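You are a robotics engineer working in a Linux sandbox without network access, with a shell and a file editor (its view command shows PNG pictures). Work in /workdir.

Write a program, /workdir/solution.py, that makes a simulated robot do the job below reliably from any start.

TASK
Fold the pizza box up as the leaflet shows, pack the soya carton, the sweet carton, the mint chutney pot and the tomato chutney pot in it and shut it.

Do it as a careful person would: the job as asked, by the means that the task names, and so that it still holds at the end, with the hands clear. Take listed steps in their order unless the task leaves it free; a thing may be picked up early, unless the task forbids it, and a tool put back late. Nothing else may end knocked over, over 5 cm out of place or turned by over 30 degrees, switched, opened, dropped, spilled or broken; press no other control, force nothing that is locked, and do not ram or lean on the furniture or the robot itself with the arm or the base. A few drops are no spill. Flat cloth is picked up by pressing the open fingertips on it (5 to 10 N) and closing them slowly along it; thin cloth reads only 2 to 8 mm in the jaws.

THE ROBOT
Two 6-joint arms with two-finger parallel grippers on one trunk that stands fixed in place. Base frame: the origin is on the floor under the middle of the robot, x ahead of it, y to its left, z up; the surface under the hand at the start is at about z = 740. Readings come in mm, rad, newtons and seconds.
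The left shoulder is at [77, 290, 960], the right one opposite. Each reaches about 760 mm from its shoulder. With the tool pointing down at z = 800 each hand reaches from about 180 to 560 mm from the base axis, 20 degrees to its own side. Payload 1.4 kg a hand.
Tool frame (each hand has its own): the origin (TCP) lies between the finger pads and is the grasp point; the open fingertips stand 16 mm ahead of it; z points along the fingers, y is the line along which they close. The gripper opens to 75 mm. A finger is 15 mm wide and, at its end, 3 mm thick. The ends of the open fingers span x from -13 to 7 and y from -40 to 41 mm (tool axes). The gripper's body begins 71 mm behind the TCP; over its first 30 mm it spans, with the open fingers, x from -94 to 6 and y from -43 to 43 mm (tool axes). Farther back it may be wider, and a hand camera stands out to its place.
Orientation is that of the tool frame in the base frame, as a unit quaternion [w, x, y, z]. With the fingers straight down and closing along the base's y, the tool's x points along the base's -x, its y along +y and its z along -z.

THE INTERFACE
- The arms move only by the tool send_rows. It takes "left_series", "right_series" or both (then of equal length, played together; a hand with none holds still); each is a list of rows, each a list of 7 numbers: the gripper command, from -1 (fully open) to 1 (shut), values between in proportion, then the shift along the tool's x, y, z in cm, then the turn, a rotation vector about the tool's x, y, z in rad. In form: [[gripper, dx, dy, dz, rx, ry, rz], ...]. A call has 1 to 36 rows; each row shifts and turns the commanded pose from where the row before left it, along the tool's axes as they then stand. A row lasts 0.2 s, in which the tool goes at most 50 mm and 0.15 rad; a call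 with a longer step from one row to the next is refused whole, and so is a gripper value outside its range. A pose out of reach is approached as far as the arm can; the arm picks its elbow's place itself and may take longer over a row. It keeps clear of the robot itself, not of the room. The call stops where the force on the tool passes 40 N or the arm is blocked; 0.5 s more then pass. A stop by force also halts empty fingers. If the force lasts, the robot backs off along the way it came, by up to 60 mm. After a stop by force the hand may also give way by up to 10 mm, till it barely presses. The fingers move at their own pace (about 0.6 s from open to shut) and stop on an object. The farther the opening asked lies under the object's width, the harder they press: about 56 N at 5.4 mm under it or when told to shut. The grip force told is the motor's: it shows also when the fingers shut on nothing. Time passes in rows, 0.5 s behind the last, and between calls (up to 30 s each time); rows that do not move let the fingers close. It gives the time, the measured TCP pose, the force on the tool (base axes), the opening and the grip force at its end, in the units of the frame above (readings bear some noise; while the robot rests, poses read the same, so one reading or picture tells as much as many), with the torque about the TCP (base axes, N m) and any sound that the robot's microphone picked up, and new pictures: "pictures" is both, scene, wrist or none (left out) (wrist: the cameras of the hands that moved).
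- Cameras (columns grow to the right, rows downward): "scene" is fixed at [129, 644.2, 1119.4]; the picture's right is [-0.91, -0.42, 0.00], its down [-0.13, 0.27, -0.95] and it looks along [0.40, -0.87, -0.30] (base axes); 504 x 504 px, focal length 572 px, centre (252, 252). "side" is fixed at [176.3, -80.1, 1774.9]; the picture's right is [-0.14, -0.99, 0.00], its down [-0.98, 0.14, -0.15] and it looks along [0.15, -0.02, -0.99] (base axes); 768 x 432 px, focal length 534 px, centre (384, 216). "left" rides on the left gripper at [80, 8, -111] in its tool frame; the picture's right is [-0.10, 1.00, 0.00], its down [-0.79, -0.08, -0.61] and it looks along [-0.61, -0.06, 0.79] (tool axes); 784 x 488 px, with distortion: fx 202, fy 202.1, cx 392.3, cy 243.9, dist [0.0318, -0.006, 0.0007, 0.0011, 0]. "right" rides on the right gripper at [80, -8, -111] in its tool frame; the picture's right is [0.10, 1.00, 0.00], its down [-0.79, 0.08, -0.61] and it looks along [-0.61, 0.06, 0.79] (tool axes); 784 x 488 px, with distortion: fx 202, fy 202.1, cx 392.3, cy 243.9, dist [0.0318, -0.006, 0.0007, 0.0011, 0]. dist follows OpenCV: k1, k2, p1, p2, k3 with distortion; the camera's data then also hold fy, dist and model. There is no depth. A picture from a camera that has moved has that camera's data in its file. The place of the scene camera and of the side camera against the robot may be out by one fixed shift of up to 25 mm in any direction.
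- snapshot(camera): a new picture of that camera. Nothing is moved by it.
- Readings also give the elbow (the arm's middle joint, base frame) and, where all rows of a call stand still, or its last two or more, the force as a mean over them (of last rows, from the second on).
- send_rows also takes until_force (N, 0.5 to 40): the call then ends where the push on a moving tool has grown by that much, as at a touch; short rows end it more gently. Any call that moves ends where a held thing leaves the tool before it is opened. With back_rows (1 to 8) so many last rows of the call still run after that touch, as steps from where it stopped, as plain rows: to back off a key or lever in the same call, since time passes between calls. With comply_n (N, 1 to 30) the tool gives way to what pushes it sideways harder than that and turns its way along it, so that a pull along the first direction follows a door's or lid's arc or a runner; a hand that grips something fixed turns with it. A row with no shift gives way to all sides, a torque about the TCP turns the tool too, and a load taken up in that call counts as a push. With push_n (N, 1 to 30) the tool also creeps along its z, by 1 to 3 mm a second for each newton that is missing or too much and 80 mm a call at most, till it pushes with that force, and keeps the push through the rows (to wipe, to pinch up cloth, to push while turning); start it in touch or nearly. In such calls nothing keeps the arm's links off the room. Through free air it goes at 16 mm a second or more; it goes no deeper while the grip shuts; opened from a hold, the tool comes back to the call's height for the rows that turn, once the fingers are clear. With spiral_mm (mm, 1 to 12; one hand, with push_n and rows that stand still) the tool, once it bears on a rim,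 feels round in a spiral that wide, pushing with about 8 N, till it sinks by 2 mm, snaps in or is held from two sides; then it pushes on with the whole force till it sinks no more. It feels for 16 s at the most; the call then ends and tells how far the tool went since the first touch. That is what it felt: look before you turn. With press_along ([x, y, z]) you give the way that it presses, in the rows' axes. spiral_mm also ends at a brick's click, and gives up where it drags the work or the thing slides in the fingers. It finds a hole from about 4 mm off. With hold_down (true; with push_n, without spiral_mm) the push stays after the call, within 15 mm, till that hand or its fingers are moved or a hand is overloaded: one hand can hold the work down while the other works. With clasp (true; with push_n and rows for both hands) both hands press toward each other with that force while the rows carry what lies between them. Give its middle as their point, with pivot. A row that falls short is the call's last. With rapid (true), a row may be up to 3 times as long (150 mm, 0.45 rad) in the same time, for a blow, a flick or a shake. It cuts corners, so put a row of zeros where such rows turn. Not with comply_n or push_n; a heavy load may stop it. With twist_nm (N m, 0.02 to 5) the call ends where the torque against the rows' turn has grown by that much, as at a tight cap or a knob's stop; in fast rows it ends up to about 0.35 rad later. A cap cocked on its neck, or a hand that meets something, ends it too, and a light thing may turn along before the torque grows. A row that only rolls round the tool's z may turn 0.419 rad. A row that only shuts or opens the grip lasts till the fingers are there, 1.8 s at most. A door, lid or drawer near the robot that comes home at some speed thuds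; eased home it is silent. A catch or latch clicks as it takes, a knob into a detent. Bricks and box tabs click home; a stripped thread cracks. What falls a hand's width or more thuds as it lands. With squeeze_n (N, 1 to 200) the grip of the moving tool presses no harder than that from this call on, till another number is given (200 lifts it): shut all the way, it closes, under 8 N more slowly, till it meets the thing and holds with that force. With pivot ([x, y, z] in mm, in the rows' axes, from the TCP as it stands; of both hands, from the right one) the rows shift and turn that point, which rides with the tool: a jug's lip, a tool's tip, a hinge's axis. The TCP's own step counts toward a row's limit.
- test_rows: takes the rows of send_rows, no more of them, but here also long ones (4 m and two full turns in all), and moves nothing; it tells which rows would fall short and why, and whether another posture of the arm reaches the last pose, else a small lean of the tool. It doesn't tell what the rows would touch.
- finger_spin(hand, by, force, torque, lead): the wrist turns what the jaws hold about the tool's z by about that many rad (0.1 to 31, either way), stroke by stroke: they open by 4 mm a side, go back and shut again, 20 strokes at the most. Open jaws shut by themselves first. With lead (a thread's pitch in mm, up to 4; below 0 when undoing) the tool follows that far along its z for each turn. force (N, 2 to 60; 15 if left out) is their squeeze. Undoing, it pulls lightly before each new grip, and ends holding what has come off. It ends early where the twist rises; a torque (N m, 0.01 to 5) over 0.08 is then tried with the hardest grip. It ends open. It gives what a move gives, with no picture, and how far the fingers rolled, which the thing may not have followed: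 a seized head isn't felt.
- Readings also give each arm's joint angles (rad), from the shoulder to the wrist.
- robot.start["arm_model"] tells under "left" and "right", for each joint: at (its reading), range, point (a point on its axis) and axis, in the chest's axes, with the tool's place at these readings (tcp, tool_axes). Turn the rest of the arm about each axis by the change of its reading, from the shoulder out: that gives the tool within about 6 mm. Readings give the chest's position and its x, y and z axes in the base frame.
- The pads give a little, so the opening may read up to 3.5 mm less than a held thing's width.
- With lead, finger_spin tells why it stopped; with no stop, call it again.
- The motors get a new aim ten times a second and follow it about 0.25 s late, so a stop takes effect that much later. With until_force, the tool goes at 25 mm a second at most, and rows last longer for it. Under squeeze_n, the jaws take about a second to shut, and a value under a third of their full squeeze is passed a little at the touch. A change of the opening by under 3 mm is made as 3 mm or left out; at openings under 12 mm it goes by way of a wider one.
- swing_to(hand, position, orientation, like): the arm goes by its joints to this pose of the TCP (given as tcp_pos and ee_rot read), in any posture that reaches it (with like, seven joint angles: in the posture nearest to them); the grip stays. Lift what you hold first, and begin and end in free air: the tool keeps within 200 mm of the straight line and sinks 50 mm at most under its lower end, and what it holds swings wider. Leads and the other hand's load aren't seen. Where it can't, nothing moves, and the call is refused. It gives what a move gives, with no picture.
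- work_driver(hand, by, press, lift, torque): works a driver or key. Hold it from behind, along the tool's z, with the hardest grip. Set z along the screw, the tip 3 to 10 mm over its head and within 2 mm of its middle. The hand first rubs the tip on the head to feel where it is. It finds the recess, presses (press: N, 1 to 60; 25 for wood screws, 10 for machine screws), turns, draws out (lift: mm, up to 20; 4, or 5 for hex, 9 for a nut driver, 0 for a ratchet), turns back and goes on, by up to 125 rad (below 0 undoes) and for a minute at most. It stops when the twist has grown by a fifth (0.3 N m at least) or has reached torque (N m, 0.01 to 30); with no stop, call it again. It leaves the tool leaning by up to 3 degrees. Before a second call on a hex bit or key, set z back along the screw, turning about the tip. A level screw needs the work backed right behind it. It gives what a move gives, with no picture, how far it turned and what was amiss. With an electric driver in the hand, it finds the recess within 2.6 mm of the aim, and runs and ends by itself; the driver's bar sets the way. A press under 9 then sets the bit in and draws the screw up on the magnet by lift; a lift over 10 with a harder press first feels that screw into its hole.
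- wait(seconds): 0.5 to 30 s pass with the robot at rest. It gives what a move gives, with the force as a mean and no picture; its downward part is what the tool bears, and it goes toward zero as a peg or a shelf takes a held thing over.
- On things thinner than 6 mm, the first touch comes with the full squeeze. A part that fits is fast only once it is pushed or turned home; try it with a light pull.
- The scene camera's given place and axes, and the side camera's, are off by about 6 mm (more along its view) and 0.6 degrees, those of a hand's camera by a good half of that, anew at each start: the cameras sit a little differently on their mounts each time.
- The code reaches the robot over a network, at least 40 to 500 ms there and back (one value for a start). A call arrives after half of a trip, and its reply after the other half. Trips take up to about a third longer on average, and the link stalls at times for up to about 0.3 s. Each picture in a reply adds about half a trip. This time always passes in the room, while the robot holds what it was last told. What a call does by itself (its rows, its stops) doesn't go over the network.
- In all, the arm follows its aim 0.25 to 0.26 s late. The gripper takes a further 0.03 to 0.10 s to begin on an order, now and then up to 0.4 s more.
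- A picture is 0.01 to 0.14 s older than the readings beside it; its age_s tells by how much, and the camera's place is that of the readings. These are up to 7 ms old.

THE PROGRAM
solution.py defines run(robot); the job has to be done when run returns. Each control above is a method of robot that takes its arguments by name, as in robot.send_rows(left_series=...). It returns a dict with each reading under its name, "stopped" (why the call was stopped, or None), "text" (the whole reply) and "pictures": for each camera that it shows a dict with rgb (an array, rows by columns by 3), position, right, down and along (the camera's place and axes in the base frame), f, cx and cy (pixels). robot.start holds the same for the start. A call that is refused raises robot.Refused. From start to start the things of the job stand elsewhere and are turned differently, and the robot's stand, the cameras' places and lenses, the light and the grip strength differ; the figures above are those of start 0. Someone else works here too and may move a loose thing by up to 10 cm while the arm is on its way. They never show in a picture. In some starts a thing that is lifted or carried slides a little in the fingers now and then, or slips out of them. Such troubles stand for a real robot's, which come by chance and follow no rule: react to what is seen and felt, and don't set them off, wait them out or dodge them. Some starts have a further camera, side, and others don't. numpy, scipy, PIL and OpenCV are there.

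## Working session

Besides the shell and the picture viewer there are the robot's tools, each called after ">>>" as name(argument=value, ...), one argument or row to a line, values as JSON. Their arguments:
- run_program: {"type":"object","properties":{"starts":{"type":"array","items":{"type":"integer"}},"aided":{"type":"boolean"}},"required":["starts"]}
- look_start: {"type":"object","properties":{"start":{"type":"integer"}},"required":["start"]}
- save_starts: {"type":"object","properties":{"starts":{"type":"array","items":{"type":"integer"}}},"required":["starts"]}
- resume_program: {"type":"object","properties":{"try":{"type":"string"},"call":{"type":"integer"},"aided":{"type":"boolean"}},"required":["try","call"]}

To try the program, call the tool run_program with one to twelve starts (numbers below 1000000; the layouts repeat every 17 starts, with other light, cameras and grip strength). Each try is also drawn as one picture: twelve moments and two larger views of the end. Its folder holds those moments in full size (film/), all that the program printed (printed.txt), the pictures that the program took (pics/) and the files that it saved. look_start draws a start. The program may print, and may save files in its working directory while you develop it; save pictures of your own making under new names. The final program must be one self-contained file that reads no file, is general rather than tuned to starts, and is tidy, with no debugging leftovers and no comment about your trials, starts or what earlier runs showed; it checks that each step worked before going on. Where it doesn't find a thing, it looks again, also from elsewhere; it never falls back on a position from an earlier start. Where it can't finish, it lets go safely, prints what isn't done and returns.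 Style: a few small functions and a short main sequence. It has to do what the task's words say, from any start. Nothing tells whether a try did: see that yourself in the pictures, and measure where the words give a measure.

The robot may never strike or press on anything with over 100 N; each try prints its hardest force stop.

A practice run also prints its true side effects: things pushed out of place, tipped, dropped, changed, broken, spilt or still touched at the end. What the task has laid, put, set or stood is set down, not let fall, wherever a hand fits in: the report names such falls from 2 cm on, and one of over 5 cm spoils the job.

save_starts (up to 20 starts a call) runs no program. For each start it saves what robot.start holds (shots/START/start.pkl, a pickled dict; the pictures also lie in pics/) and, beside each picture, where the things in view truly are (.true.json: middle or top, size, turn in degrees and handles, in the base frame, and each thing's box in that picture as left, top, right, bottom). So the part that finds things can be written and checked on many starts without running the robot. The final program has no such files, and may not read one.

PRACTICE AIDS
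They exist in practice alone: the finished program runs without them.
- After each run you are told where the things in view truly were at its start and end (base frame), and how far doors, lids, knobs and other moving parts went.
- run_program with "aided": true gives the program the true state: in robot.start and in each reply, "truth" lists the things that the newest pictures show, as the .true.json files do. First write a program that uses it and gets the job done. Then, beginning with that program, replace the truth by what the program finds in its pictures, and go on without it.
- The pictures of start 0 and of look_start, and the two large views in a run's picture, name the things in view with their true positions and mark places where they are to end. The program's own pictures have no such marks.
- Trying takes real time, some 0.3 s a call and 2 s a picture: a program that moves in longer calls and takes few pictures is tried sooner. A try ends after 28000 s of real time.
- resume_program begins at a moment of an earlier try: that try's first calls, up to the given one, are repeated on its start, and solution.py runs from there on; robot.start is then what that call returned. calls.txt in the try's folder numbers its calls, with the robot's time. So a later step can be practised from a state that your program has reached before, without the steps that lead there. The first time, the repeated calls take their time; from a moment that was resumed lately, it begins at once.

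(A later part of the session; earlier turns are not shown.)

View /workdir/tmp/a.png

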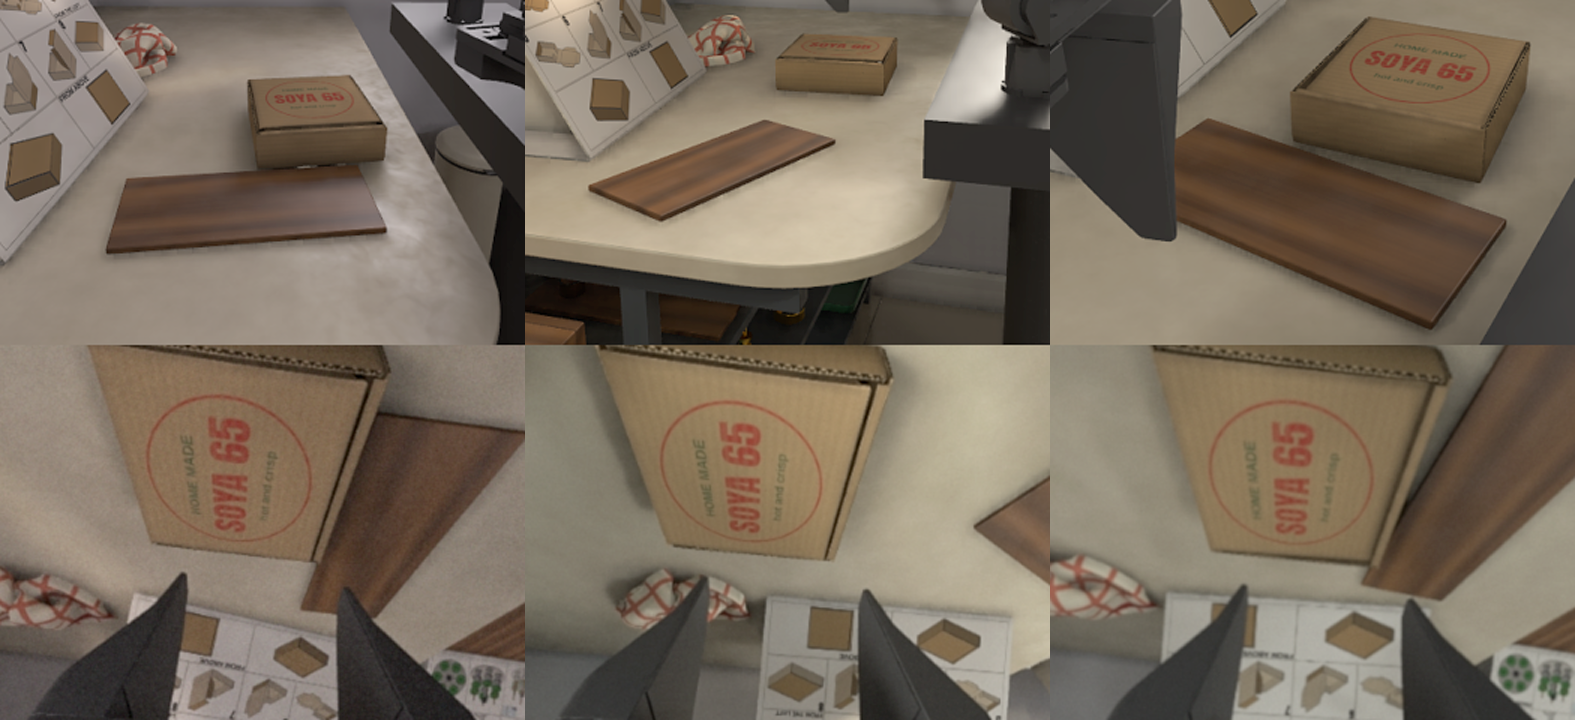

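>>> run_program(
  starts=[119,120,121,122,123,124,125,126],
)

```text
start 119: the program ran to its end; ended at 1262 s after 671 calls; force stops 0; side effects: none; picture: runs/140_start119/film.png
truly, at the start (base frame, mm): pizza box middle [366.0, -182.0, 741.0], turned -157.0 degrees; soya carton middle [414.0, 111.0, 764.0], turned -84.0 degrees; pizza box inside top [366.0, -183.0, 743.0], turned -157.0 degrees; sweet carton middle [493.0, 119.0, 760.0], turned -84.0 degrees; mint chutney pot middle [262.0, 96.0, 763.0], turned -84.0 degrees; tomato chutney pot middle [337.0, 103.0, 763.0], turned -84.0 degrees; pizza box right front ear middle [217.0, -116.0, 742.0], turned to 0.0 degrees (shut 90.0, open 0.0); pizza box front wall middle [320.0, -74.0, 741.0], turned to -0.0 degrees (shut 90.0, open 0.0); pizza box wall top middle [309.0, -48.0, 741.0], turned to 0.0 degrees (shut 90.0, open 0.0); pizza box inner wall middle [299.0, -22.0, 741.0], turned to 0.0 degrees (shut 90.0, open 0.0); pizza box right side middle [263.0, -225.0, 741.0], turned to 0.0 degrees (shut 90.0, open 0.0); snack board middle [376.0, 107.0, 744.0], turned -84.0 degrees; pizza box left front ear middle [423.0, -30.0, 742.0], turned to -0.0 degrees (shut 90.0, open 0.0); pizza box left side middle [469.0, -138.0, 742.0], turned to -0.0 degrees (shut 90.0, open 0.0); pizza box right back ear middle [308.0, -332.0, 742.0], turned to 0.0 degrees (shut 90.0, open 0.0); pizza box back wall middle [411.0, -289.0, 742.0], turned to 0.3 degrees (shut 90.0, open 0.0)
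truly, at the end (base frame, mm): pizza box middle [361.0, -93.0, 741.0], turned -174.0 degrees; soya carton middle [396.0, -82.0, 759.0], turned -85.0 degrees; pizza box inside top [361.0, -95.0, 743.0], turned -174.0 degrees; sweet carton middle [326.0, -106.0, 755.0], turned 5.0 degrees; mint chutney pot middle [319.0, -50.0, 758.0], turned -85.0 degrees; tomato chutney pot middle [348.0, -147.0, 758.0], turned -95.0 degrees; pizza box right back ear middle [311.0, -187.0, 767.0], turned to 90.0 degrees (shut 90.0, open 0.0); pizza box back wall middle [370.0, -184.0, 767.0], turned to 90.5 degrees (shut 90.0, open 0.0); pizza box left back ear middle [428.0, -176.0, 767.0], turned to 90.0 degrees (shut 90.0, open 0.0); pizza box right lid wing middle [279.0, -104.0, 769.0], turned to 87.9 degrees (shut 90.0, open 0.0); pizza box right side middle [275.0, -102.0, 767.0], turned to 89.4 degrees (shut 90.0, open 0.0); pizza box lid middle [362.0, -98.0, 788.0], turned to 91.7 degrees (shut 90.0, open 0.0); snack board middle [376.0, 107.0, 744.0], turned -84.0 degrees; pizza box left lid wing middle [444.0, -87.0, 769.0], turned to 87.9 degrees (shut 90.0, open 0.0); pizza box left side middle [447.0, -85.0, 767.0], turned to 89.4 degrees (shut 90.0, open 0.0)
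truly, parts that move: pizza box right front ear turns from 90 (shut) to 0 (open) degrees: 0 at the start, -4.2 to 157.7 on the way, 89.6 at the end; pizza box front wall turns from 90 (shut) to 0 (open) degrees: -0 at the start, -0 to 91 on the way, 89.4 at the end; pizza box wall top turns from 90 (shut) to 0 (open) degrees: 0 at the start, 0 to 97.5 on the way, 88.4 at the end; pizza box inner wall turns from 90 (shut) to 0 (open) degrees: 0 at the start, 0 to 108.6 on the way, 90.7 at the end; pizza box right side turns from 90 (shut) to 0 (open) degrees: 0 at the start, 0 to 136.8 on the way, 89.4 at the end; pizza box left front ear turns from 90 (shut) to 0 (open) degrees: -0 at the start, -10.6 to 168.2 on the way, 89.6 at the end; pizza box left side turns from 90 (shut) to 0 (open) degrees: -0 at the start, -0 to 139.8 on the way, 89.4 at the end; pizza box right back ear turns from 90 (shut) to 0 (open) degrees: 0 at the start, -4.2 to 165 on the way, 90 at the end

start 120: the program ran to its end; ended at 1146 s after 638 calls; force stops 1, the hardest at 40 N; side effects: none; picture: runs/140_start120/film.png
truly, at the start (base frame, mm): pizza box middle [392.0, -124.0, 741.0], turned -151.0 degrees; soya carton middle [434.0, 197.0, 764.0], turned -94.0 degrees; pizza box inside top [393.0, -125.0, 743.0], turned -151.0 degrees; sweet carton middle [513.0, 192.0, 760.0], turned -94.0 degrees; mint chutney pot middle [281.0, 207.0, 763.0], turned -94.0 degrees; tomato chutney pot middle [356.0, 202.0, 763.0], turned -94.0 degrees; pizza box front wall middle [336.0, -22.0, 741.0], turned to -0.0 degrees (shut 90.0, open 0.0); pizza box wall top middle [322.0, 3.0, 741.0], turned to 0.0 degrees (shut 90.0, open 0.0); pizza box right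 front ear middle [238.0, -75.0, 741.0], turned to -0.0 degrees (shut 90.0, open 0.0); pizza box right side middle [295.0, -178.0, 741.0], turned to -0.0 degrees (shut 90.0, open 0.0); pizza box inner wall middle [308.0, 27.0, 741.0], turned to 0.0 degrees (shut 90.0, open 0.0); snack board middle [396.0, 199.0, 744.0], turned -94.0 degrees; pizza box left front ear middle [433.0, 33.0, 741.0], turned to -0.0 degrees (shut 90.0, open 0.0); pizza box left side middle [490.0, -69.0, 741.0], turned to 0.0 degrees (shut 90.0, open 0.0); pizza box back wall middle [449.0, -226.0, 741.0], turned to -0.0 degrees (shut 90.0, open 0.0); pizza box right back ear middle [352.0, -280.0, 741.0], turned to 0.0 degrees (shut 90.0, open 0.0)
truly, at the end (base frame, mm): pizza box middle [372.0, -99.0, 741.0], turned -179.0 degrees; soya carton middle [409.0, -87.0, 759.0], turned -89.0 degrees; pizza box inside top [372.0, -101.0, 743.0], turned -179.0 degrees; sweet carton middle [335.0, -107.0, 755.0], turned 1.0 degrees; mint chutney pot middle [333.0, -54.0, 758.0], turned -98.0 degrees; tomato chutney pot middle [356.0, -156.0, 758.0], turned -107.0 degrees; pizza box right back ear middle [315.0, -189.0, 767.0], turned to 90.0 degrees (shut 90.0, open 0.0); pizza box back wall middle [374.0, -191.0, 767.0], turned to 90.4 degrees (shut 90.0, open 0.0); snack board middle [396.0, 199.0, 744.0], turned -94.0 degrees; pizza box left back ear middle [432.0, -186.0, 766.0], turned to 90.1 degrees (shut 90.0, open 0.0); pizza box right lid wing middle [289.0, -103.0, 769.0], turned to 87.9 degrees (shut 90.0, open 0.0); pizza box right side middle [285.0, -101.0, 767.0], turned to 89.4 degrees (shut 90.0, open 0.0); pizza box lid middle [372.0, -104.0, 788.0], turned to 91.7 degrees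 (shut 90.0, open 0.0); pizza box left lid wing middle [455.0, -99.0, 769.0], turned to 88.1 degrees (shut 90.0, open 0.0); pizza box left side middle [458.0, -97.0, 767.0], turned to 90.1 degrees (shut 90.0, open 0.0)
truly, parts that move: pizza box front wall turns from 90 (shut) to 0 (open) degrees: -0 at the start, -0 to 90.9 on the way, 89.4 at the end; pizza box wall top turns from 90 (shut) to 0 (open) degrees: 0 at the start, 0 to 98.5 on the way, 89.3 at the end; pizza box right front ear turns from 90 (shut) to 0 (open) degrees: -0 at the start, -10.9 to 160.1 on the way, 89.6 at the end; pizza box right side turns from 90 (shut) to 0 (open) degrees: -0 at the start, -0 to 140.1 on the way, 89.4 at the end; pizza box inner wall turns from 90 (shut) to 0 (open) degrees: 0 at the start, 0 to 108.9 on the way, 89.9 at the end; pizza box left front ear turns from 90 (shut) to 0 (open) degrees: -0 at the start, -12.4 to 172 on the way, 89.6 at the end; pizza box left side turns from 90 (shut) to 0 (open) degrees: 0 at the start, 0 to 140.8 on the way, 90.1 at the end; pizza box back wall turns from 90 (shut) to 0 (open) degrees: -0 at the start, -0.8 to 90.4 on the way, 90.4 at the end

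start 121: the program ran to its end; ended at 1090 s after 585 calls; force stops 0; side effects: none; picture: runs/140_start121/film.png
truly, at the start (base frame, mm): pizza box middle [366.0, 5.0, 741.0], turned 162.0 degrees; soya carton middle [419.0, 304.0, 764.0], turned -80.0 degrees; pizza box inside top [366.0, 3.0, 743.0], turned 162.0 degrees; sweet carton middle [497.0, 318.0, 760.0], turned -80.0 degrees; mint chutney pot middle [268.0, 277.0, 763.0], turned -80.0 degrees; tomato chutney pot middle [342.0, 290.0, 763.0], turned -80.0 degrees; pizza box right side middle [260.0, 39.0, 741.0], turned to 0.0 degrees (shut 90.0, open 0.0); snack board middle [382.0, 297.0, 744.0], turned -80.0 degrees; pizza box right back ear middle [224.0, -71.0, 741.0], turned to 0.0 degrees (shut 90.0, open 0.0); pizza box right front ear middle [296.0, 151.0, 741.0], turned to -0.0 degrees (shut 90.0, open 0.0); pizza box back wall middle [330.0, -106.0, 741.0], turned to -0.0 degrees (shut 90.0, open 0.0); pizza box front wall middle [402.0, 116.0, 741.0], turned to -0.0 degrees (shut 90.0, open 0.0); pizza box wall top middle [411.0, 143.0, 741.0], turned to -0.0 degrees (shut 90.0, open 0.0); pizza box inner wall middle [420.0, 170.0, 741.0], turned to 0.0 degrees (shut 90.0, open 0.0); pizza box left side middle [472.0, -30.0, 741.0], turned to 0.0 degrees (shut 90.0, open 0.0); pizza box right lid wing middle [198.0, -184.0, 741.0], turned to 0.0 degrees (shut 90.0, open 0.0)
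truly, at the end (base frame, mm): pizza box middle [360.0, -87.0, 741.0], turned -174.0 degrees; soya carton middle [391.0, -71.0, 759.0], turned -84.0 degrees; pizza box inside top [360.0, -89.0, 743.0], turned -174.0 degrees; sweet carton middle [325.0, -100.0, 755.0], turned 6.0 degrees; mint chutney pot middle [319.0, -43.0, 758.0], turned -80.0 degrees; tomato chutney pot middle [349.0, -144.0, 758.0], turned 123.0 degrees; snack board middle [382.0, 297.0, 744.0], turned -80.0 degrees; pizza box right back ear middle [311.0, -180.0, 767.0], turned to 90.9 degrees (shut 90.0, open 0.0); pizza box back wall middle [369.0, -178.0, 767.0], turned to 90.5 degrees (shut 90.0, open 0.0); pizza box left back ear middle [427.0, -169.0, 767.0], turned to 90.0 degrees (shut 90.0, open 0.0); pizza box right lid wing middle [278.0, -98.0, 769.0], turned to 87.9 degrees (shut 90.0, open 0.0); pizza box right side middle [274.0, -96.0, 767.0], turned to 89.5 degrees (shut 90.0, open 0.0); pizza box lid middle [360.0, -92.0, 788.0], turned to 91.7 degrees (shut 90.0, open 0.0); pizza box left lid wing middle [442.0, -80.0, 769.0], turned to 87.9 degrees (shut 90.0, open 0.0); pizza box left side middle [446.0, -78.0, 767.0], turned to 89.4 degrees (shut 90.0, open 0.0)
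truly, parts that move: pizza box right side turns from 90 (shut) to 0 (open) degrees: 0 at the start, 0 to 140.6 on the way, 89.5 at the end; pizza box right back ear turns from 90 (shut) to 0 (open) degrees: 0 at the start, -12 to 172 on the way, 90.9 at the end; pizza box right front ear turns from 90 (shut) to 0 (open) degrees: -0 at the start, -12 to 154.8 on the way, 89.6 at the end; pizza box back wall turns from 90 (shut) to 0 (open) degrees: -0 at the start, -0.3 to 90.5 on the way, 90.5 at the end; pizza box front wall turns from 90 (shut) to 0 (open) degrees: -0 at the start, -0 to 90.9 on the way, 89.4 at the end; pizza box wall top turns from 90 (shut) to 0 (open) degrees: -0 at the start, -0 to 98 on the way, 89.5 at the end; pizza box inner wall turns from 90 (shut) to 0 (open) degrees: 0 at the start, 0 to 108.8 on the way, 89.7 at the end; pizza box left side turns from 90 (shut) to 0 (open) degrees: 0 at the start, 0 to 141 on the way, 89.4 at the end

start 122: the program ran to its end; ended at 1042 s after 546 calls; force stops 0; side effects: none; picture: runs/140_start122/film.png
truly, at the start (base frame, mm): pizza box middle [412.0, -172.0, 741.0], turned -166.0 degrees; soya carton middle [458.0, 156.0, 764.0], turned -88.0 degrees; pizza box inside top [413.0, -173.0, 743.0], turned -166.0 degrees; sweet carton middle [537.0, 159.0, 760.0], turned -88.0 degrees; mint chutney pot middle [305.0, 152.0, 763.0], turned -88.0 degrees; tomato chutney pot middle [380.0, 154.0, 763.0], turned -88.0 degrees; pizza box right front ear middle [276.0, -84.0, 741.0], turned to -0.0 degrees (shut 90.0, open 0.0); snack board middle [420.0, 155.0, 744.0], turned -88.0 degrees; pizza box wall top middle [378.0, -30.0, 741.0], turned to -0.0 degrees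 (shut 90.0, open 0.0); pizza box inner wall middle [372.0, -3.0, 741.0], turned to 0.0 degrees (shut 90.0, open 0.0); pizza box front wall middle [385.0, -58.0, 741.0], turned to -0.0 degrees (shut 90.0, open 0.0); pizza box right side middle [304.0, -198.0, 741.0], turned to 0.0 degrees (shut 90.0, open 0.0); pizza box left front ear middle [493.0, -31.0, 741.0], turned to -0.0 degrees (shut 90.0, open 0.0); pizza box right back ear middle [331.0, -311.0, 741.0], turned to 0.0 degrees (shut 90.0, open 0.0); pizza box left side middle [521.0, -145.0, 741.0], turned to 0.0 degrees (shut 90.0, open 0.0); pizza box back wall middle [440.0, -285.0, 741.0], turned to -0.0 degrees (shut 90.0, open 0.0)
truly, at the end (base frame, mm): pizza box middle [358.0, -97.0, 741.0], turned -175.0 degrees; soya carton middle [394.0, -82.0, 759.0], turned -86.0 degrees; pizza box inside top [359.0, -99.0, 743.0], turned -175.0 degrees; sweet carton middle [324.0, -106.0, 755.0], turned 4.0 degrees; mint chutney pot middle [318.0, -55.0, 758.0], turned -90.0 degrees; tomato chutney pot middle [345.0, -159.0, 758.0], turned 143.0 degrees; pizza box right back ear middle [307.0, -190.0, 767.0], turned to 89.4 degrees (shut 90.0, open 0.0); pizza box back wall middle [366.0, -190.0, 767.0], turned to 87.2 degrees (shut 90.0, open 0.0); pizza box left back ear middle [424.0, -181.0, 767.0], turned to 89.4 degrees (shut 90.0, open 0.0); pizza box right lid wing middle [276.0, -107.0, 777.0], turned to 87.9 degrees (shut 90.0, open 0.0); pizza box lid middle [359.0, -105.0, 796.0], turned to 89.5 degrees (shut 90.0, open 0.0); pizza box right side middle [272.0, -104.0, 767.0], turned to 89.5 degrees (shut 90.0, open 0.0); snack board middle [420.0, 155.0, 744.0], turned -88.0 degrees; pizza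 box left lid wing middle [441.0, -94.0, 777.0], turned to 87.9 degrees (shut 90.0, open 0.0); pizza box left side middle [445.0, -90.0, 767.0], turned to 89.6 degrees (shut 90.0, open 0.0)
truly, parts that move: pizza box right front ear turns from 90 (shut) to 0 (open) degrees: -0 at the start, -15.8 to 152.2 on the way, 89.6 at the end; pizza box wall top turns from 90 (shut) to 0 (open) degrees: -0 at the start, -0 to 98.4 on the way, 89.3 at the end; pizza box inner wall turns from 90 (shut) to 0 (open) degrees: 0 at the start, 0 to 110.7 on the way, 89.9 at the end; pizza box front wall turns from 90 (shut) to 0 (open) degrees: -0 at the start, -0 to 90.6 on the way, 89.4 at the end; pizza box right side turns from 90 (shut) to 0 (open) degrees: 0 at the start, 0 to 142.4 on the way, 89.5 at the end; pizza box left front ear turns from 90 (shut) to 0 (open) degrees: -0 at the start, -12.3 to 169.7 on the way, 89.6 at the end; pizza box right back ear turns from 90 (shut) to 0 (open) degrees: 0 at the start, -15.7 to 166.4 on the way, 89.4 at the end; pizza box left side turns from 90 (shut) to 0 (open) degrees: 0 at the start, -0.2 to 140.6 on the way, 89.6 at the end

start 123: the program ran to its end; ended at 1153 s after 559 calls; force stops 0; side effects: none; picture: runs/140_start123/film.png
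truly, at the start (base frame, mm): pizza box middle [415.0, -174.0, 741.0], turned -176.0 degrees; soya carton middle [332.0, 220.0, 764.0], turned 2.0 degrees; pizza box inside top [415.0, -176.0, 743.0], turned -176.0 degrees; sweet carton middle [329.0, 299.0, 760.0], turned 2.0 degrees; mint chutney pot middle [339.0, 67.0, 763.0], turned 2.0 degrees; tomato chutney pot middle [336.0, 142.0, 763.0], turned 2.0 degrees; snack board middle [334.0, 182.0, 744.0], turned 2.0 degrees; pizza box right side middle [304.0, -181.0, 741.0], turned to 0.0 degrees (shut 90.0, open 0.0); pizza box right front ear middle [296.0, -64.0, 741.0], turned to -0.0 degrees (shut 90.0, open 0.0); pizza box front wall middle [407.0, -57.0, 741.0], turned to -0.0 degrees (shut 90.0, open 0.0); pizza box wall top middle [405.0, -29.0, 741.0], turned to -0.0 degrees (shut 90.0, open 0.0); pizza box inner wall middle [404.0, -1.0, 741.0], turned to 0.0 degrees (shut 90.0, open 0.0); pizza box right back ear middle [312.0, -297.0, 741.0], turned to 0.0 degrees (shut 90.0, open 0.0); pizza box back wall middle [423.0, -290.0, 741.0], turned to -0.0 degrees (shut 90.0, open 0.0); pizza box left side middle [527.0, -166.0, 741.0], turned to 0.0 degrees (shut 90.0, open 0.0); pizza box left front ear middle [519.0, -49.0, 741.0], turned to -0.0 degrees (shut 90.0, open 0.0)
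truly, at the end (base frame, mm): pizza box middle [376.0, -108.0, 741.0], turned -177.0 degrees; soya carton middle [410.0, -98.0, 759.0], turned -86.0 degrees; pizza box inside top [376.0, -109.0, 743.0], turned -177.0 degrees; sweet carton middle [345.0, -116.0, 755.0], turned 3.0 degrees; mint chutney pot middle [337.0, -64.0, 758.0], turned 2.0 degrees; tomato chutney pot middle [363.0, -166.0, 758.0], turned -4.0 degrees; pizza box right back ear middle [322.0, -199.0, 767.0], turned to 90.0 degrees (shut 90.0, open 0.0); pizza box back wall middle [381.0, -199.0, 767.0], turned to 90.5 degrees (shut 90.0, open 0.0); snack board middle [334.0, 182.0, 744.0], turned 2.0 degrees; pizza box left back ear middle [440.0, -190.0, 767.0], turned to 94.7 degrees (shut 90.0, open 0.0); pizza box right lid wing middle [293.0, -115.0, 769.0], turned to 87.9 degrees (shut 90.0, open 0.0); pizza box right side middle [289.0, -113.0, 767.0], turned to 89.4 degrees (shut 90.0, open 0.0); pizza box lid middle [376.0, -112.0, 788.0], turned to 91.7 degrees (shut 90.0, open 0.0); pizza box left lid wing middle [459.0, -105.0, 769.0], turned to 87.9 degrees (shut 90.0, open 0.0); pizza box left side middle [462.0, -103.0, 767.0], turned to 89.6 degrees (shut 90.0, open 0.0)
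truly, parts that move: pizza box right side turns from 90 (shut) to 0 (open) degrees: 0 at the start, 0 to 139.1 on the way, 89.4 at the end; pizza box right front ear turns from 90 (shut) to 0 (open) degrees: -0 at the start, -9.1 to 156.6 on the way, 89.6 at the end; pizza box front wall turns from 90 (shut) to 0 (open) degrees: -0 at the start, -0 to 90.9 on the way, 89.4 at the end; pizza box wall top turns from 90 (shut) to 0 (open) degrees: -0 at the start, -0 to 98.4 on the way, 89.5 at the end; pizza box inner wall turns from 90 (shut) to 0 (open) degrees: 0 at the start, 0 to 108.6 on the way, 89.7 at the end; pizza box right back ear turns from 90 (shut) to 0 (open) degrees: 0 at the start, -9 to 165.6 on the way, 90 at the end; pizza box back wall turns from 90 (shut) to 0 (open) degrees: -0 at the start, -0.1 to 90.5 on the way, 90.5 at the end; pizza box left side turns from 90 (shut) to 0 (open) degrees: 0 at the start, 0 to 140.1 on the way, 89.6 at the end

start 124: the program ran to its end; ended at 1048 s after 572 calls; force stops 0; side effects: none; picture: runs/140_start124/film.png
truly, at the start (base frame, mm): pizza box middle [357.0, -129.0, 741.0], turned 171.0 degrees; soya carton middle [404.0, 201.0, 764.0], turned -118.0 degrees; pizza box inside top [357.0, -131.0, 743.0], turned 171.0 degrees; sweet carton middle [474.0, 165.0, 760.0], turned -118.0 degrees; mint chutney pot middle [269.0, 272.0, 763.0], turned -118.0 degrees; tomato chutney pot middle [335.0, 238.0, 763.0], turned -118.0 degrees; pizza box right front ear middle [265.0, 4.0, 741.0], turned to -0.0 degrees (shut 90.0, open 0.0); pizza box right side middle [247.0, -112.0, 741.0], turned to 0.0 degrees (shut 90.0, open 0.0); pizza box front wall middle [375.0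, -14.0, 741.0], turned to -0.0 degrees (shut 90.0, open 0.0); pizza box wall top middle [379.0, 14.0, 741.0], turned to -0.0 degrees (shut 90.0, open 0.0); pizza box inner wall middle [384.0, 42.0, 741.0], turned to 0.0 degrees (shut 90.0, open 0.0); snack board middle [371.0, 219.0, 744.0], turned -118.0 degrees; pizza box left front ear middle [485.0, -30.0, 741.0], turned to -0.0 degrees (shut 90.0, open 0.0); pizza box right back ear middle [229.0, -227.0, 741.0], turned to 0.0 degrees (shut 90.0, open 0.0); pizza box left side middle [468.0, -146.0, 741.0], turned to 0.0 degrees (shut 90.0, open 0.0); pizza box back wall middle [339.0, -245.0, 741.0], turned to -0.0 degrees (shut 90.0, open 0.0)
truly, at the end (base frame, mm): pizza box middle [376.0, -98.0, 741.0], turned -175.0 degrees; soya carton middle [412.0, -84.0, 759.0], turned 95.0 degrees; pizza box inside top [377.0, -99.0, 743.0], turned -175.0 degrees; sweet carton middle [342.0, -109.0, 755.0], turned -174.0 degrees; mint chutney pot middle [333.0, -57.0, 758.0], turned 153.0 degrees; tomato chutney pot middle [365.0, -155.0, 758.0], turned -126.0 degrees; pizza box right back ear middle [326.0, -191.0, 767.0], turned to 90.3 degrees (shut 90.0, open 0.0); snack board middle [371.0, 219.0, 744.0], turned -118.0 degrees; pizza box back wall middle [385.0, -189.0, 767.0], turned to 90.5 degrees (shut 90.0, open 0.0); pizza box left back ear middle [443.0, -180.0, 767.0], turned to 90.0 degrees (shut 90.0, open 0.0); pizza box right lid wing middle [294.0, -107.0, 769.0], turned to 87.9 degrees (shut 90.0, open 0.0); pizza box right side middle [290.0, -106.0, 767.0], turned to 89.4 degrees (shut 90.0, open 0.0); pizza box lid middle [377.0, -102.0, 788.0], turned to 91.7 degrees (shut 90.0, open 0.0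); pizza box left lid wing middle [459.0, -92.0, 769.0], turned to 87.9 degrees (shut 90.0, open 0.0); pizza box left side middle [463.0, -90.0, 767.0], turned to 89.4 degrees (shut 90.0, open 0.0)
truly, parts that move: pizza box right front ear turns from 90 (shut) to 0 (open) degrees: -0 at the start, -17.4 to 155.2 on the way, 89.6 at the end; pizza box right side turns from 90 (shut) to 0 (open) degrees: 0 at the start, 0 to 142.7 on the way, 89.4 at the end; pizza box front wall turns from 90 (shut) to 0 (open) degrees: -0 at the start, -0 to 90.7 on the way, 89.4 at the end; pizza box wall top turns from 90 (shut) to 0 (open) degrees: -0 at the start, -0 to 98.6 on the way, 89.3 at the end; pizza box inner wall turns from 90 (shut) to 0 (open) degrees: 0 at the start, 0 to 109.4 on the way, 89.9 at the end; pizza box left front ear turns from 90 (shut) to 0 (open) degrees: -0 at the start, -12.9 to 172 on the way, 89.6 at the end; pizza box right back ear turns from 90 (shut) to 0 (open) degrees: 0 at the start, -17.3 to 172 on the way, 90.3 at the end; pizza box left side turns from 90 (shut) to 0 (open) degrees: 0 at the start, 0 to 140.9 on the way, 89.4 at the end

start 125: the program ran to its end; ended at 1228 s after 556 calls; force stops 0; side effects: none; picture: runs/140_start125/film.png
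truly, at the start (base frame, mm): pizza box middle [413.0, -58.0, 741.0], turned 172.0 degrees; soya carton middle [421.0, 239.0, 764.0], turned -88.0 degrees; pizza box inside top [413.0, -60.0, 743.0], turned 172.0 degrees; sweet carton middle [500.0, 241.0, 760.0], turned -88.0 degrees; mint chutney pot middle [268.0, 234.0, 763.0], turned -88.0 degrees; tomato chutney pot middle [343.0, 236.0, 763.0], turned -88.0 degrees; pizza box right side middle [303.0, -43.0, 741.0], turned to 0.0 degrees (shut 90.0, open 0.0); pizza box right front ear middle [319.0, 74.0, 741.0], turned to -0.0 degrees (shut 90.0, open 0.0); pizza box right back ear middle [287.0, -158.0, 741.0], turned to 0.0 degrees (shut 90.0, open 0.0); snack board middle [383.0, 237.0, 744.0], turned -88.0 degrees; pizza box front wall middle [430.0, 57.0, 741.0], turned to -0.0 degrees (shut 90.0, open 0.0); pizza box wall top middle [434.0, 85.0, 741.0], turned to -0.0 degrees (shut 90.0, open 0.0); pizza box inner wall middle [438.0, 113.0, 741.0], turned to 0.0 degrees (shut 90.0, open 0.0); pizza box back wall middle [397.0, -174.0, 741.0], turned to -0.0 degrees (shut 90.0, open 0.0); pizza box left side middle [524.0, -74.0, 741.0], turned to 0.0 degrees (shut 90.0, open 0.0); pizza box left front ear middle [540.0, 42.0, 741.0], turned to -0.0 degrees (shut 90.0, open 0.0)
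truly, at the end (base frame, mm): pizza box middle [377.0, -87.0, 741.0], turned -174.0 degrees; soya carton middle [414.0, -78.0, 759.0], turned -84.0 degrees; pizza box inside top [377.0, -89.0, 743.0], turned -174.0 degrees; sweet carton middle [341.0, -99.0, 755.0], turned 6.0 degrees; mint chutney pot middle [336.0, -45.0, 758.0], turned -89.0 degrees; tomato chutney pot middle [363.0, -147.0, 758.0], turned 113.0 degrees; pizza box right back ear middle [328.0, -182.0, 767.0], turned to 89.4 degrees (shut 90.0, open 0.0); snack board middle [383.0, 237.0, 744.0], turned -88.0 degrees; pizza box back wall middle [387.0, -179.0, 767.0], turned to 87.3 degrees (shut 90.0, open 0.0); pizza box left back ear middle [445.0, -169.0, 767.0], turned to 89.4 degrees (shut 90.0, open 0.0); pizza box right lid wing middle [295.0, -100.0, 775.0], turned to 87.9 degrees (shut 90.0, open 0.0); pizza box right side middle [290.0, -97.0, 767.0], turned to 89.4 degrees (shut 90.0, open 0.0); pizza box lid middle [377.0, -94.0, 794.0], turned to 90.8 degrees (shut 90.0, open 0.0); pizza box left lid wing middle [459.0, -81.0, 775.0], turned to 87.9 degrees (shut 90.0, open 0.0); pizza box left side middle [463.0, -77.0, 767.0], turned to 89.5 degrees (shut 90.0, open 0.0)
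truly, parts that move: pizza box right side turns from 90 (shut) to 0 (open) degrees: 0 at the start, 0 to 138.6 on the way, 89.4 at the end; pizza box right front ear turns from 90 (shut) to 0 (open) degrees: -0 at the start, -7.8 to 158.6 on the way, 89.6 at the end; pizza box right back ear turns from 90 (shut) to 0 (open) degrees: 0 at the start, -7.8 to 161.9 on the way, 89.4 at the end; pizza box front wall turns from 90 (shut) to 0 (open) degrees: -0 at the start, -0 to 91.2 on the way, 89.4 at the end; pizza box wall top turns from 90 (shut) to 0 (open) degrees: -0 at the start, -0 to 96.6 on the way, 89.5 at the end; pizza box inner wall turns from 90 (shut) to 0 (open) degrees: 0 at the start, 0 to 108 on the way, 89.6 at the end; pizza box back wall turns from 90 (shut) to 0 (open) degrees: -0 at the start, -0.2 to 87.3 on the way, 87.3 at the end; pizza box left side turns from 90 (shut) to 0 (open) degrees: 0 at the start, 0 to 141.4 on the way, 89.5 at the end

start 126: the program ran to its end; ended at 1230 s after 647 calls; force stops 0; side effects: none; picture: runs/140_start126/film.png
truly, at the start (base frame, mm): pizza box middle [480.0, -217.0, 741.0], turned 163.0 degrees; soya carton middle [484.0, 93.0, 764.0], turned -85.0 degrees; pizza box inside top [479.0, -218.0, 743.0], turned 163.0 degrees; sweet carton middle [563.0, 100.0, 760.0], turned -85.0 degrees; mint chutney pot middle [332.0, 79.0, 763.0], turned -85.0 degrees; tomato chutney pot middle [406.0, 86.0, 763.0], turned -85.0 degrees; pizza box right side middle [373.0, -185.0, 741.0], turned to 0.0 degrees (shut 90.0, open 0.0); pizza box right back ear middle [339.0, -296.0, 741.0], turned to 0.0 degrees (shut 90.0, open 0.0); pizza box right front ear middle [407.0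, -72.0, 741.0], turned to -0.0 degrees (shut 90.0, open 0.0); pizza box back wall middle [446.0, -329.0, 741.0], turned to -0.0 degrees (shut 90.0, open 0.0); pizza box front wall middle [513.0, -105.0, 741.0], turned to -0.0 degrees (shut 90.0, open 0.0); pizza box wall top middle [522.0, -78.0, 741.0], turned to -0.0 degrees (shut 90.0, open 0.0); pizza box right lid wing middle [316.0, -409.0, 741.0], turned to 0.0 degrees (shut 90.0, open 0.0); pizza box inner wall middle [530.0, -51.0, 741.0], turned to 0.0 degrees (shut 90.0, open 0.0); snack board middle [446.0, 89.0, 744.0], turned -85.0 degrees; pizza box lid middle [414.0, -435.0, 741.0], turned to 0.0 degrees (shut 90.0, open 0.0)
truly, at the end (base frame, mm): pizza box middle [362.0, -93.0, 741.0], turned -174.0 degrees; soya carton middle [398.0, -77.0, 759.0], turned -83.0 degrees; pizza box inside top [362.0, -95.0, 743.0], turned -174.0 degrees; sweet carton middle [337.0, -99.0, 755.0], turned 8.0 degrees; mint chutney pot middle [318.0, -47.0, 758.0], turned -115.0 degrees; tomato chutney pot middle [346.0, -154.0, 758.0], turned 176.0 degrees; pizza box right back ear middle [313.0, -187.0, 767.0], turned to 90.1 degrees (shut 90.0, open 0.0); pizza box back wall middle [371.0, -184.0, 767.0], turned to 90.4 degrees (shut 90.0, open 0.0); pizza box left back ear middle [429.0, -174.0, 767.0], turned to 90.1 degrees (shut 90.0, open 0.0); pizza box right lid wing middle [280.0, -104.0, 769.0], turned to 87.9 degrees (shut 90.0, open 0.0); pizza box right side middle [275.0, -102.0, 767.0], turned to 89.4 degrees (shut 90.0, open 0.0); pizza box lid middle [362.0, -98.0, 788.0], turned to 91.7 degrees (shut 90.0, open 0.0); pizza box left lid wing middle [444.0, -86.0, 769.0], turned to 87.9 degrees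 (shut 90.0, open 0.0); pizza box left side middle [448.0, -84.0, 767.0], turned to 89.4 degrees (shut 90.0, open 0.0)
truly, parts that move: pizza box right side turns from 90 (shut) to 0 (open) degrees: 0 at the start, 0 to 142.3 on the way, 89.4 at the end; pizza box right back ear turns from 90 (shut) to 0 (open) degrees: 0 at the start, -16 to 166.9 on the way, 90.1 at the end; pizza box right front ear turns from 90 (shut) to 0 (open) degrees: -0 at the start, -16 to 157.4 on the way, 89.6 at the end; pizza box back wall turns from 90 (shut) to 0 (open) degrees: -0 at the start, -0.6 to 90.4 on the way, 90.4 at the end; pizza box front wall turns from 90 (shut) to 0 (open) degrees: -0 at the start, -0 to 90.7 on the way, 89.4 at the end; pizza box wall top turns from 90 (shut) to 0 (open) degrees: -0 at the start, -0 to 98.4 on the way, 89.3 at the end; pizza box right lid wing turns from 90 (shut) to 0 (open) degrees: 0 at the start, 0 to 172 on the way, 87.9 at the end; pizza box inner wall turns from 90 (shut) to 0 (open) degrees: 0 at the start, 0 to 108.6 on the way, 89.9 at the end
```

```bash
cd /workdir && cmp solution.py tmp/solution_128.py && echo identical && wc -l solution.py && python3 -m py_compile solution.py && echo compiles; grep -nE "open\(|pickle|truth|imwrite|\.save\(|np\.load|TODO|DEBUG|debug" solution.py | head; grep -nE "^(import|from) " solution.py; tail -70 solution.py
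```

```text
identical
1834 solution.py
compiles
6:from contextlib import suppress
7:from copy import deepcopy
8:from typing import NamedTuple
10:import cv2
11:import numpy as np
12:from scipy.optimize import least_squares, minimize
13:from scipy.spatial.transform import Rotation
    raise Hopeless(f'the {snack.name} could not be packed')


def is_shut(arm):
    """Whether the box's outline, seen aslant, is that of a shut box, and no snack shows."""
    picture, shut = arm.picture(arm.job.aim((165, -30, 290), down(0, 22), OPEN, on=CAMERA)), deepcopy(arm.world)
    for crease in ('back', 'lid', 'flap', 'back ear+', 'back ear-'):
        shut.expect(crease, 90, 5)
    found = shut.locate(picture, 100)
    blurred = blurred_outline(picture, shut.camera_at_box(picture, shut.state), shut.angles).mean()
    hidden = all(measure(arm, snack, picture, berth(shut, snack)[0], 30) is None for snack in SNACKS)
    return found and hidden and blurred < 0.1 and shut.angle('back') + shut.angle('lid') > 170


def shut_lid(job):
    look_in_place(job)
    if job.splayed:
        job.left.park()
        square_wings(job.right)
    tuck_lid(job.left, job.right)
    job.left.park()
    job.right.park()
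    if not is_shut(job.right):
        raise Stuck('the lid does not stay shut')


STEPS = (('find the blank and the snacks', find_things), ('put the towel back', return_towel),
         ('raise the sides', raise_sides), ('turn the ears in', turn_ears),
         ('raise the front wall', raise_front), ('roll and lock the front wall', lock_front), ('see to the towel', return_towel),
         ("crease the lid's wings and flap", crease_lid), ('raise the back wall', raise_back),
         ('pack the snacks', pack_snacks), ('shut the lid', shut_lid))
ATTEMPTS = 5


def clear_hands(job):
    """Both hands let go of the box and go home; one that is stopped on its way tries again after the other."""
    for arm in (job.left, job.right) * 2:
        if np.linalg.norm(arm.pose()[0] - arm.home.p) > 30:
            try:
                arm.withdraw(min(OPEN, arm.width + 25), TABLE + 110)
                arm.park()
                arm.swing(arm.home)
            except Stuck as mishap:
                print(f'On its way home, {mishap}.')


def persist(job, step):
    """Does a step; after a mishap it clears the hands, looks at the box again and goes on from what it sees."""
    for attempt in range(1, ATTEMPTS + 1):
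        try:
            if attempt > 1 and step is not find_things:
                arm = job.left if job.world.angle('back') > 10 else job.right
                look(arm)
                arm.park()
            return step(job)
        except Stuck as mishap:
            if attempt == ATTEMPTS or isinstance(mishap, Hopeless):
                raise
            clear_hands(job)


def run(robot):
    job = Job(robot)
    for done, (_, step) in enumerate(STEPS):
        try:
            persist(job, step)
        except Stuck as mishap:
            print(f'Stopped, because {mishap}. Not done: ' + '; '.join(what for what, _ in STEPS[done:]) + '.')
            break
    clear_hands(job)
```

```bash
cd /workdir && ls -t | head -20; ls -dt */ | head; ls -l --time-style=full-iso solution.py tmp/solution_128.py
```

```text
__pycache__
runs
solution.py
dev
mk
ct
tmp
pt
shots
src
pics
start0
brief
build
sm
lg
prs
pr
__pycache__/
runs/
dev/
tmp/
shots/
src/
pics/
start0/
-rw-r--r-- 1 agent agent 89209 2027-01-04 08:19:46.404556500 +0000 solution.py
-rw-r--r-- 1 agent agent 89209 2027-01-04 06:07:37.344115047 +0000 tmp/solution_128.py
```

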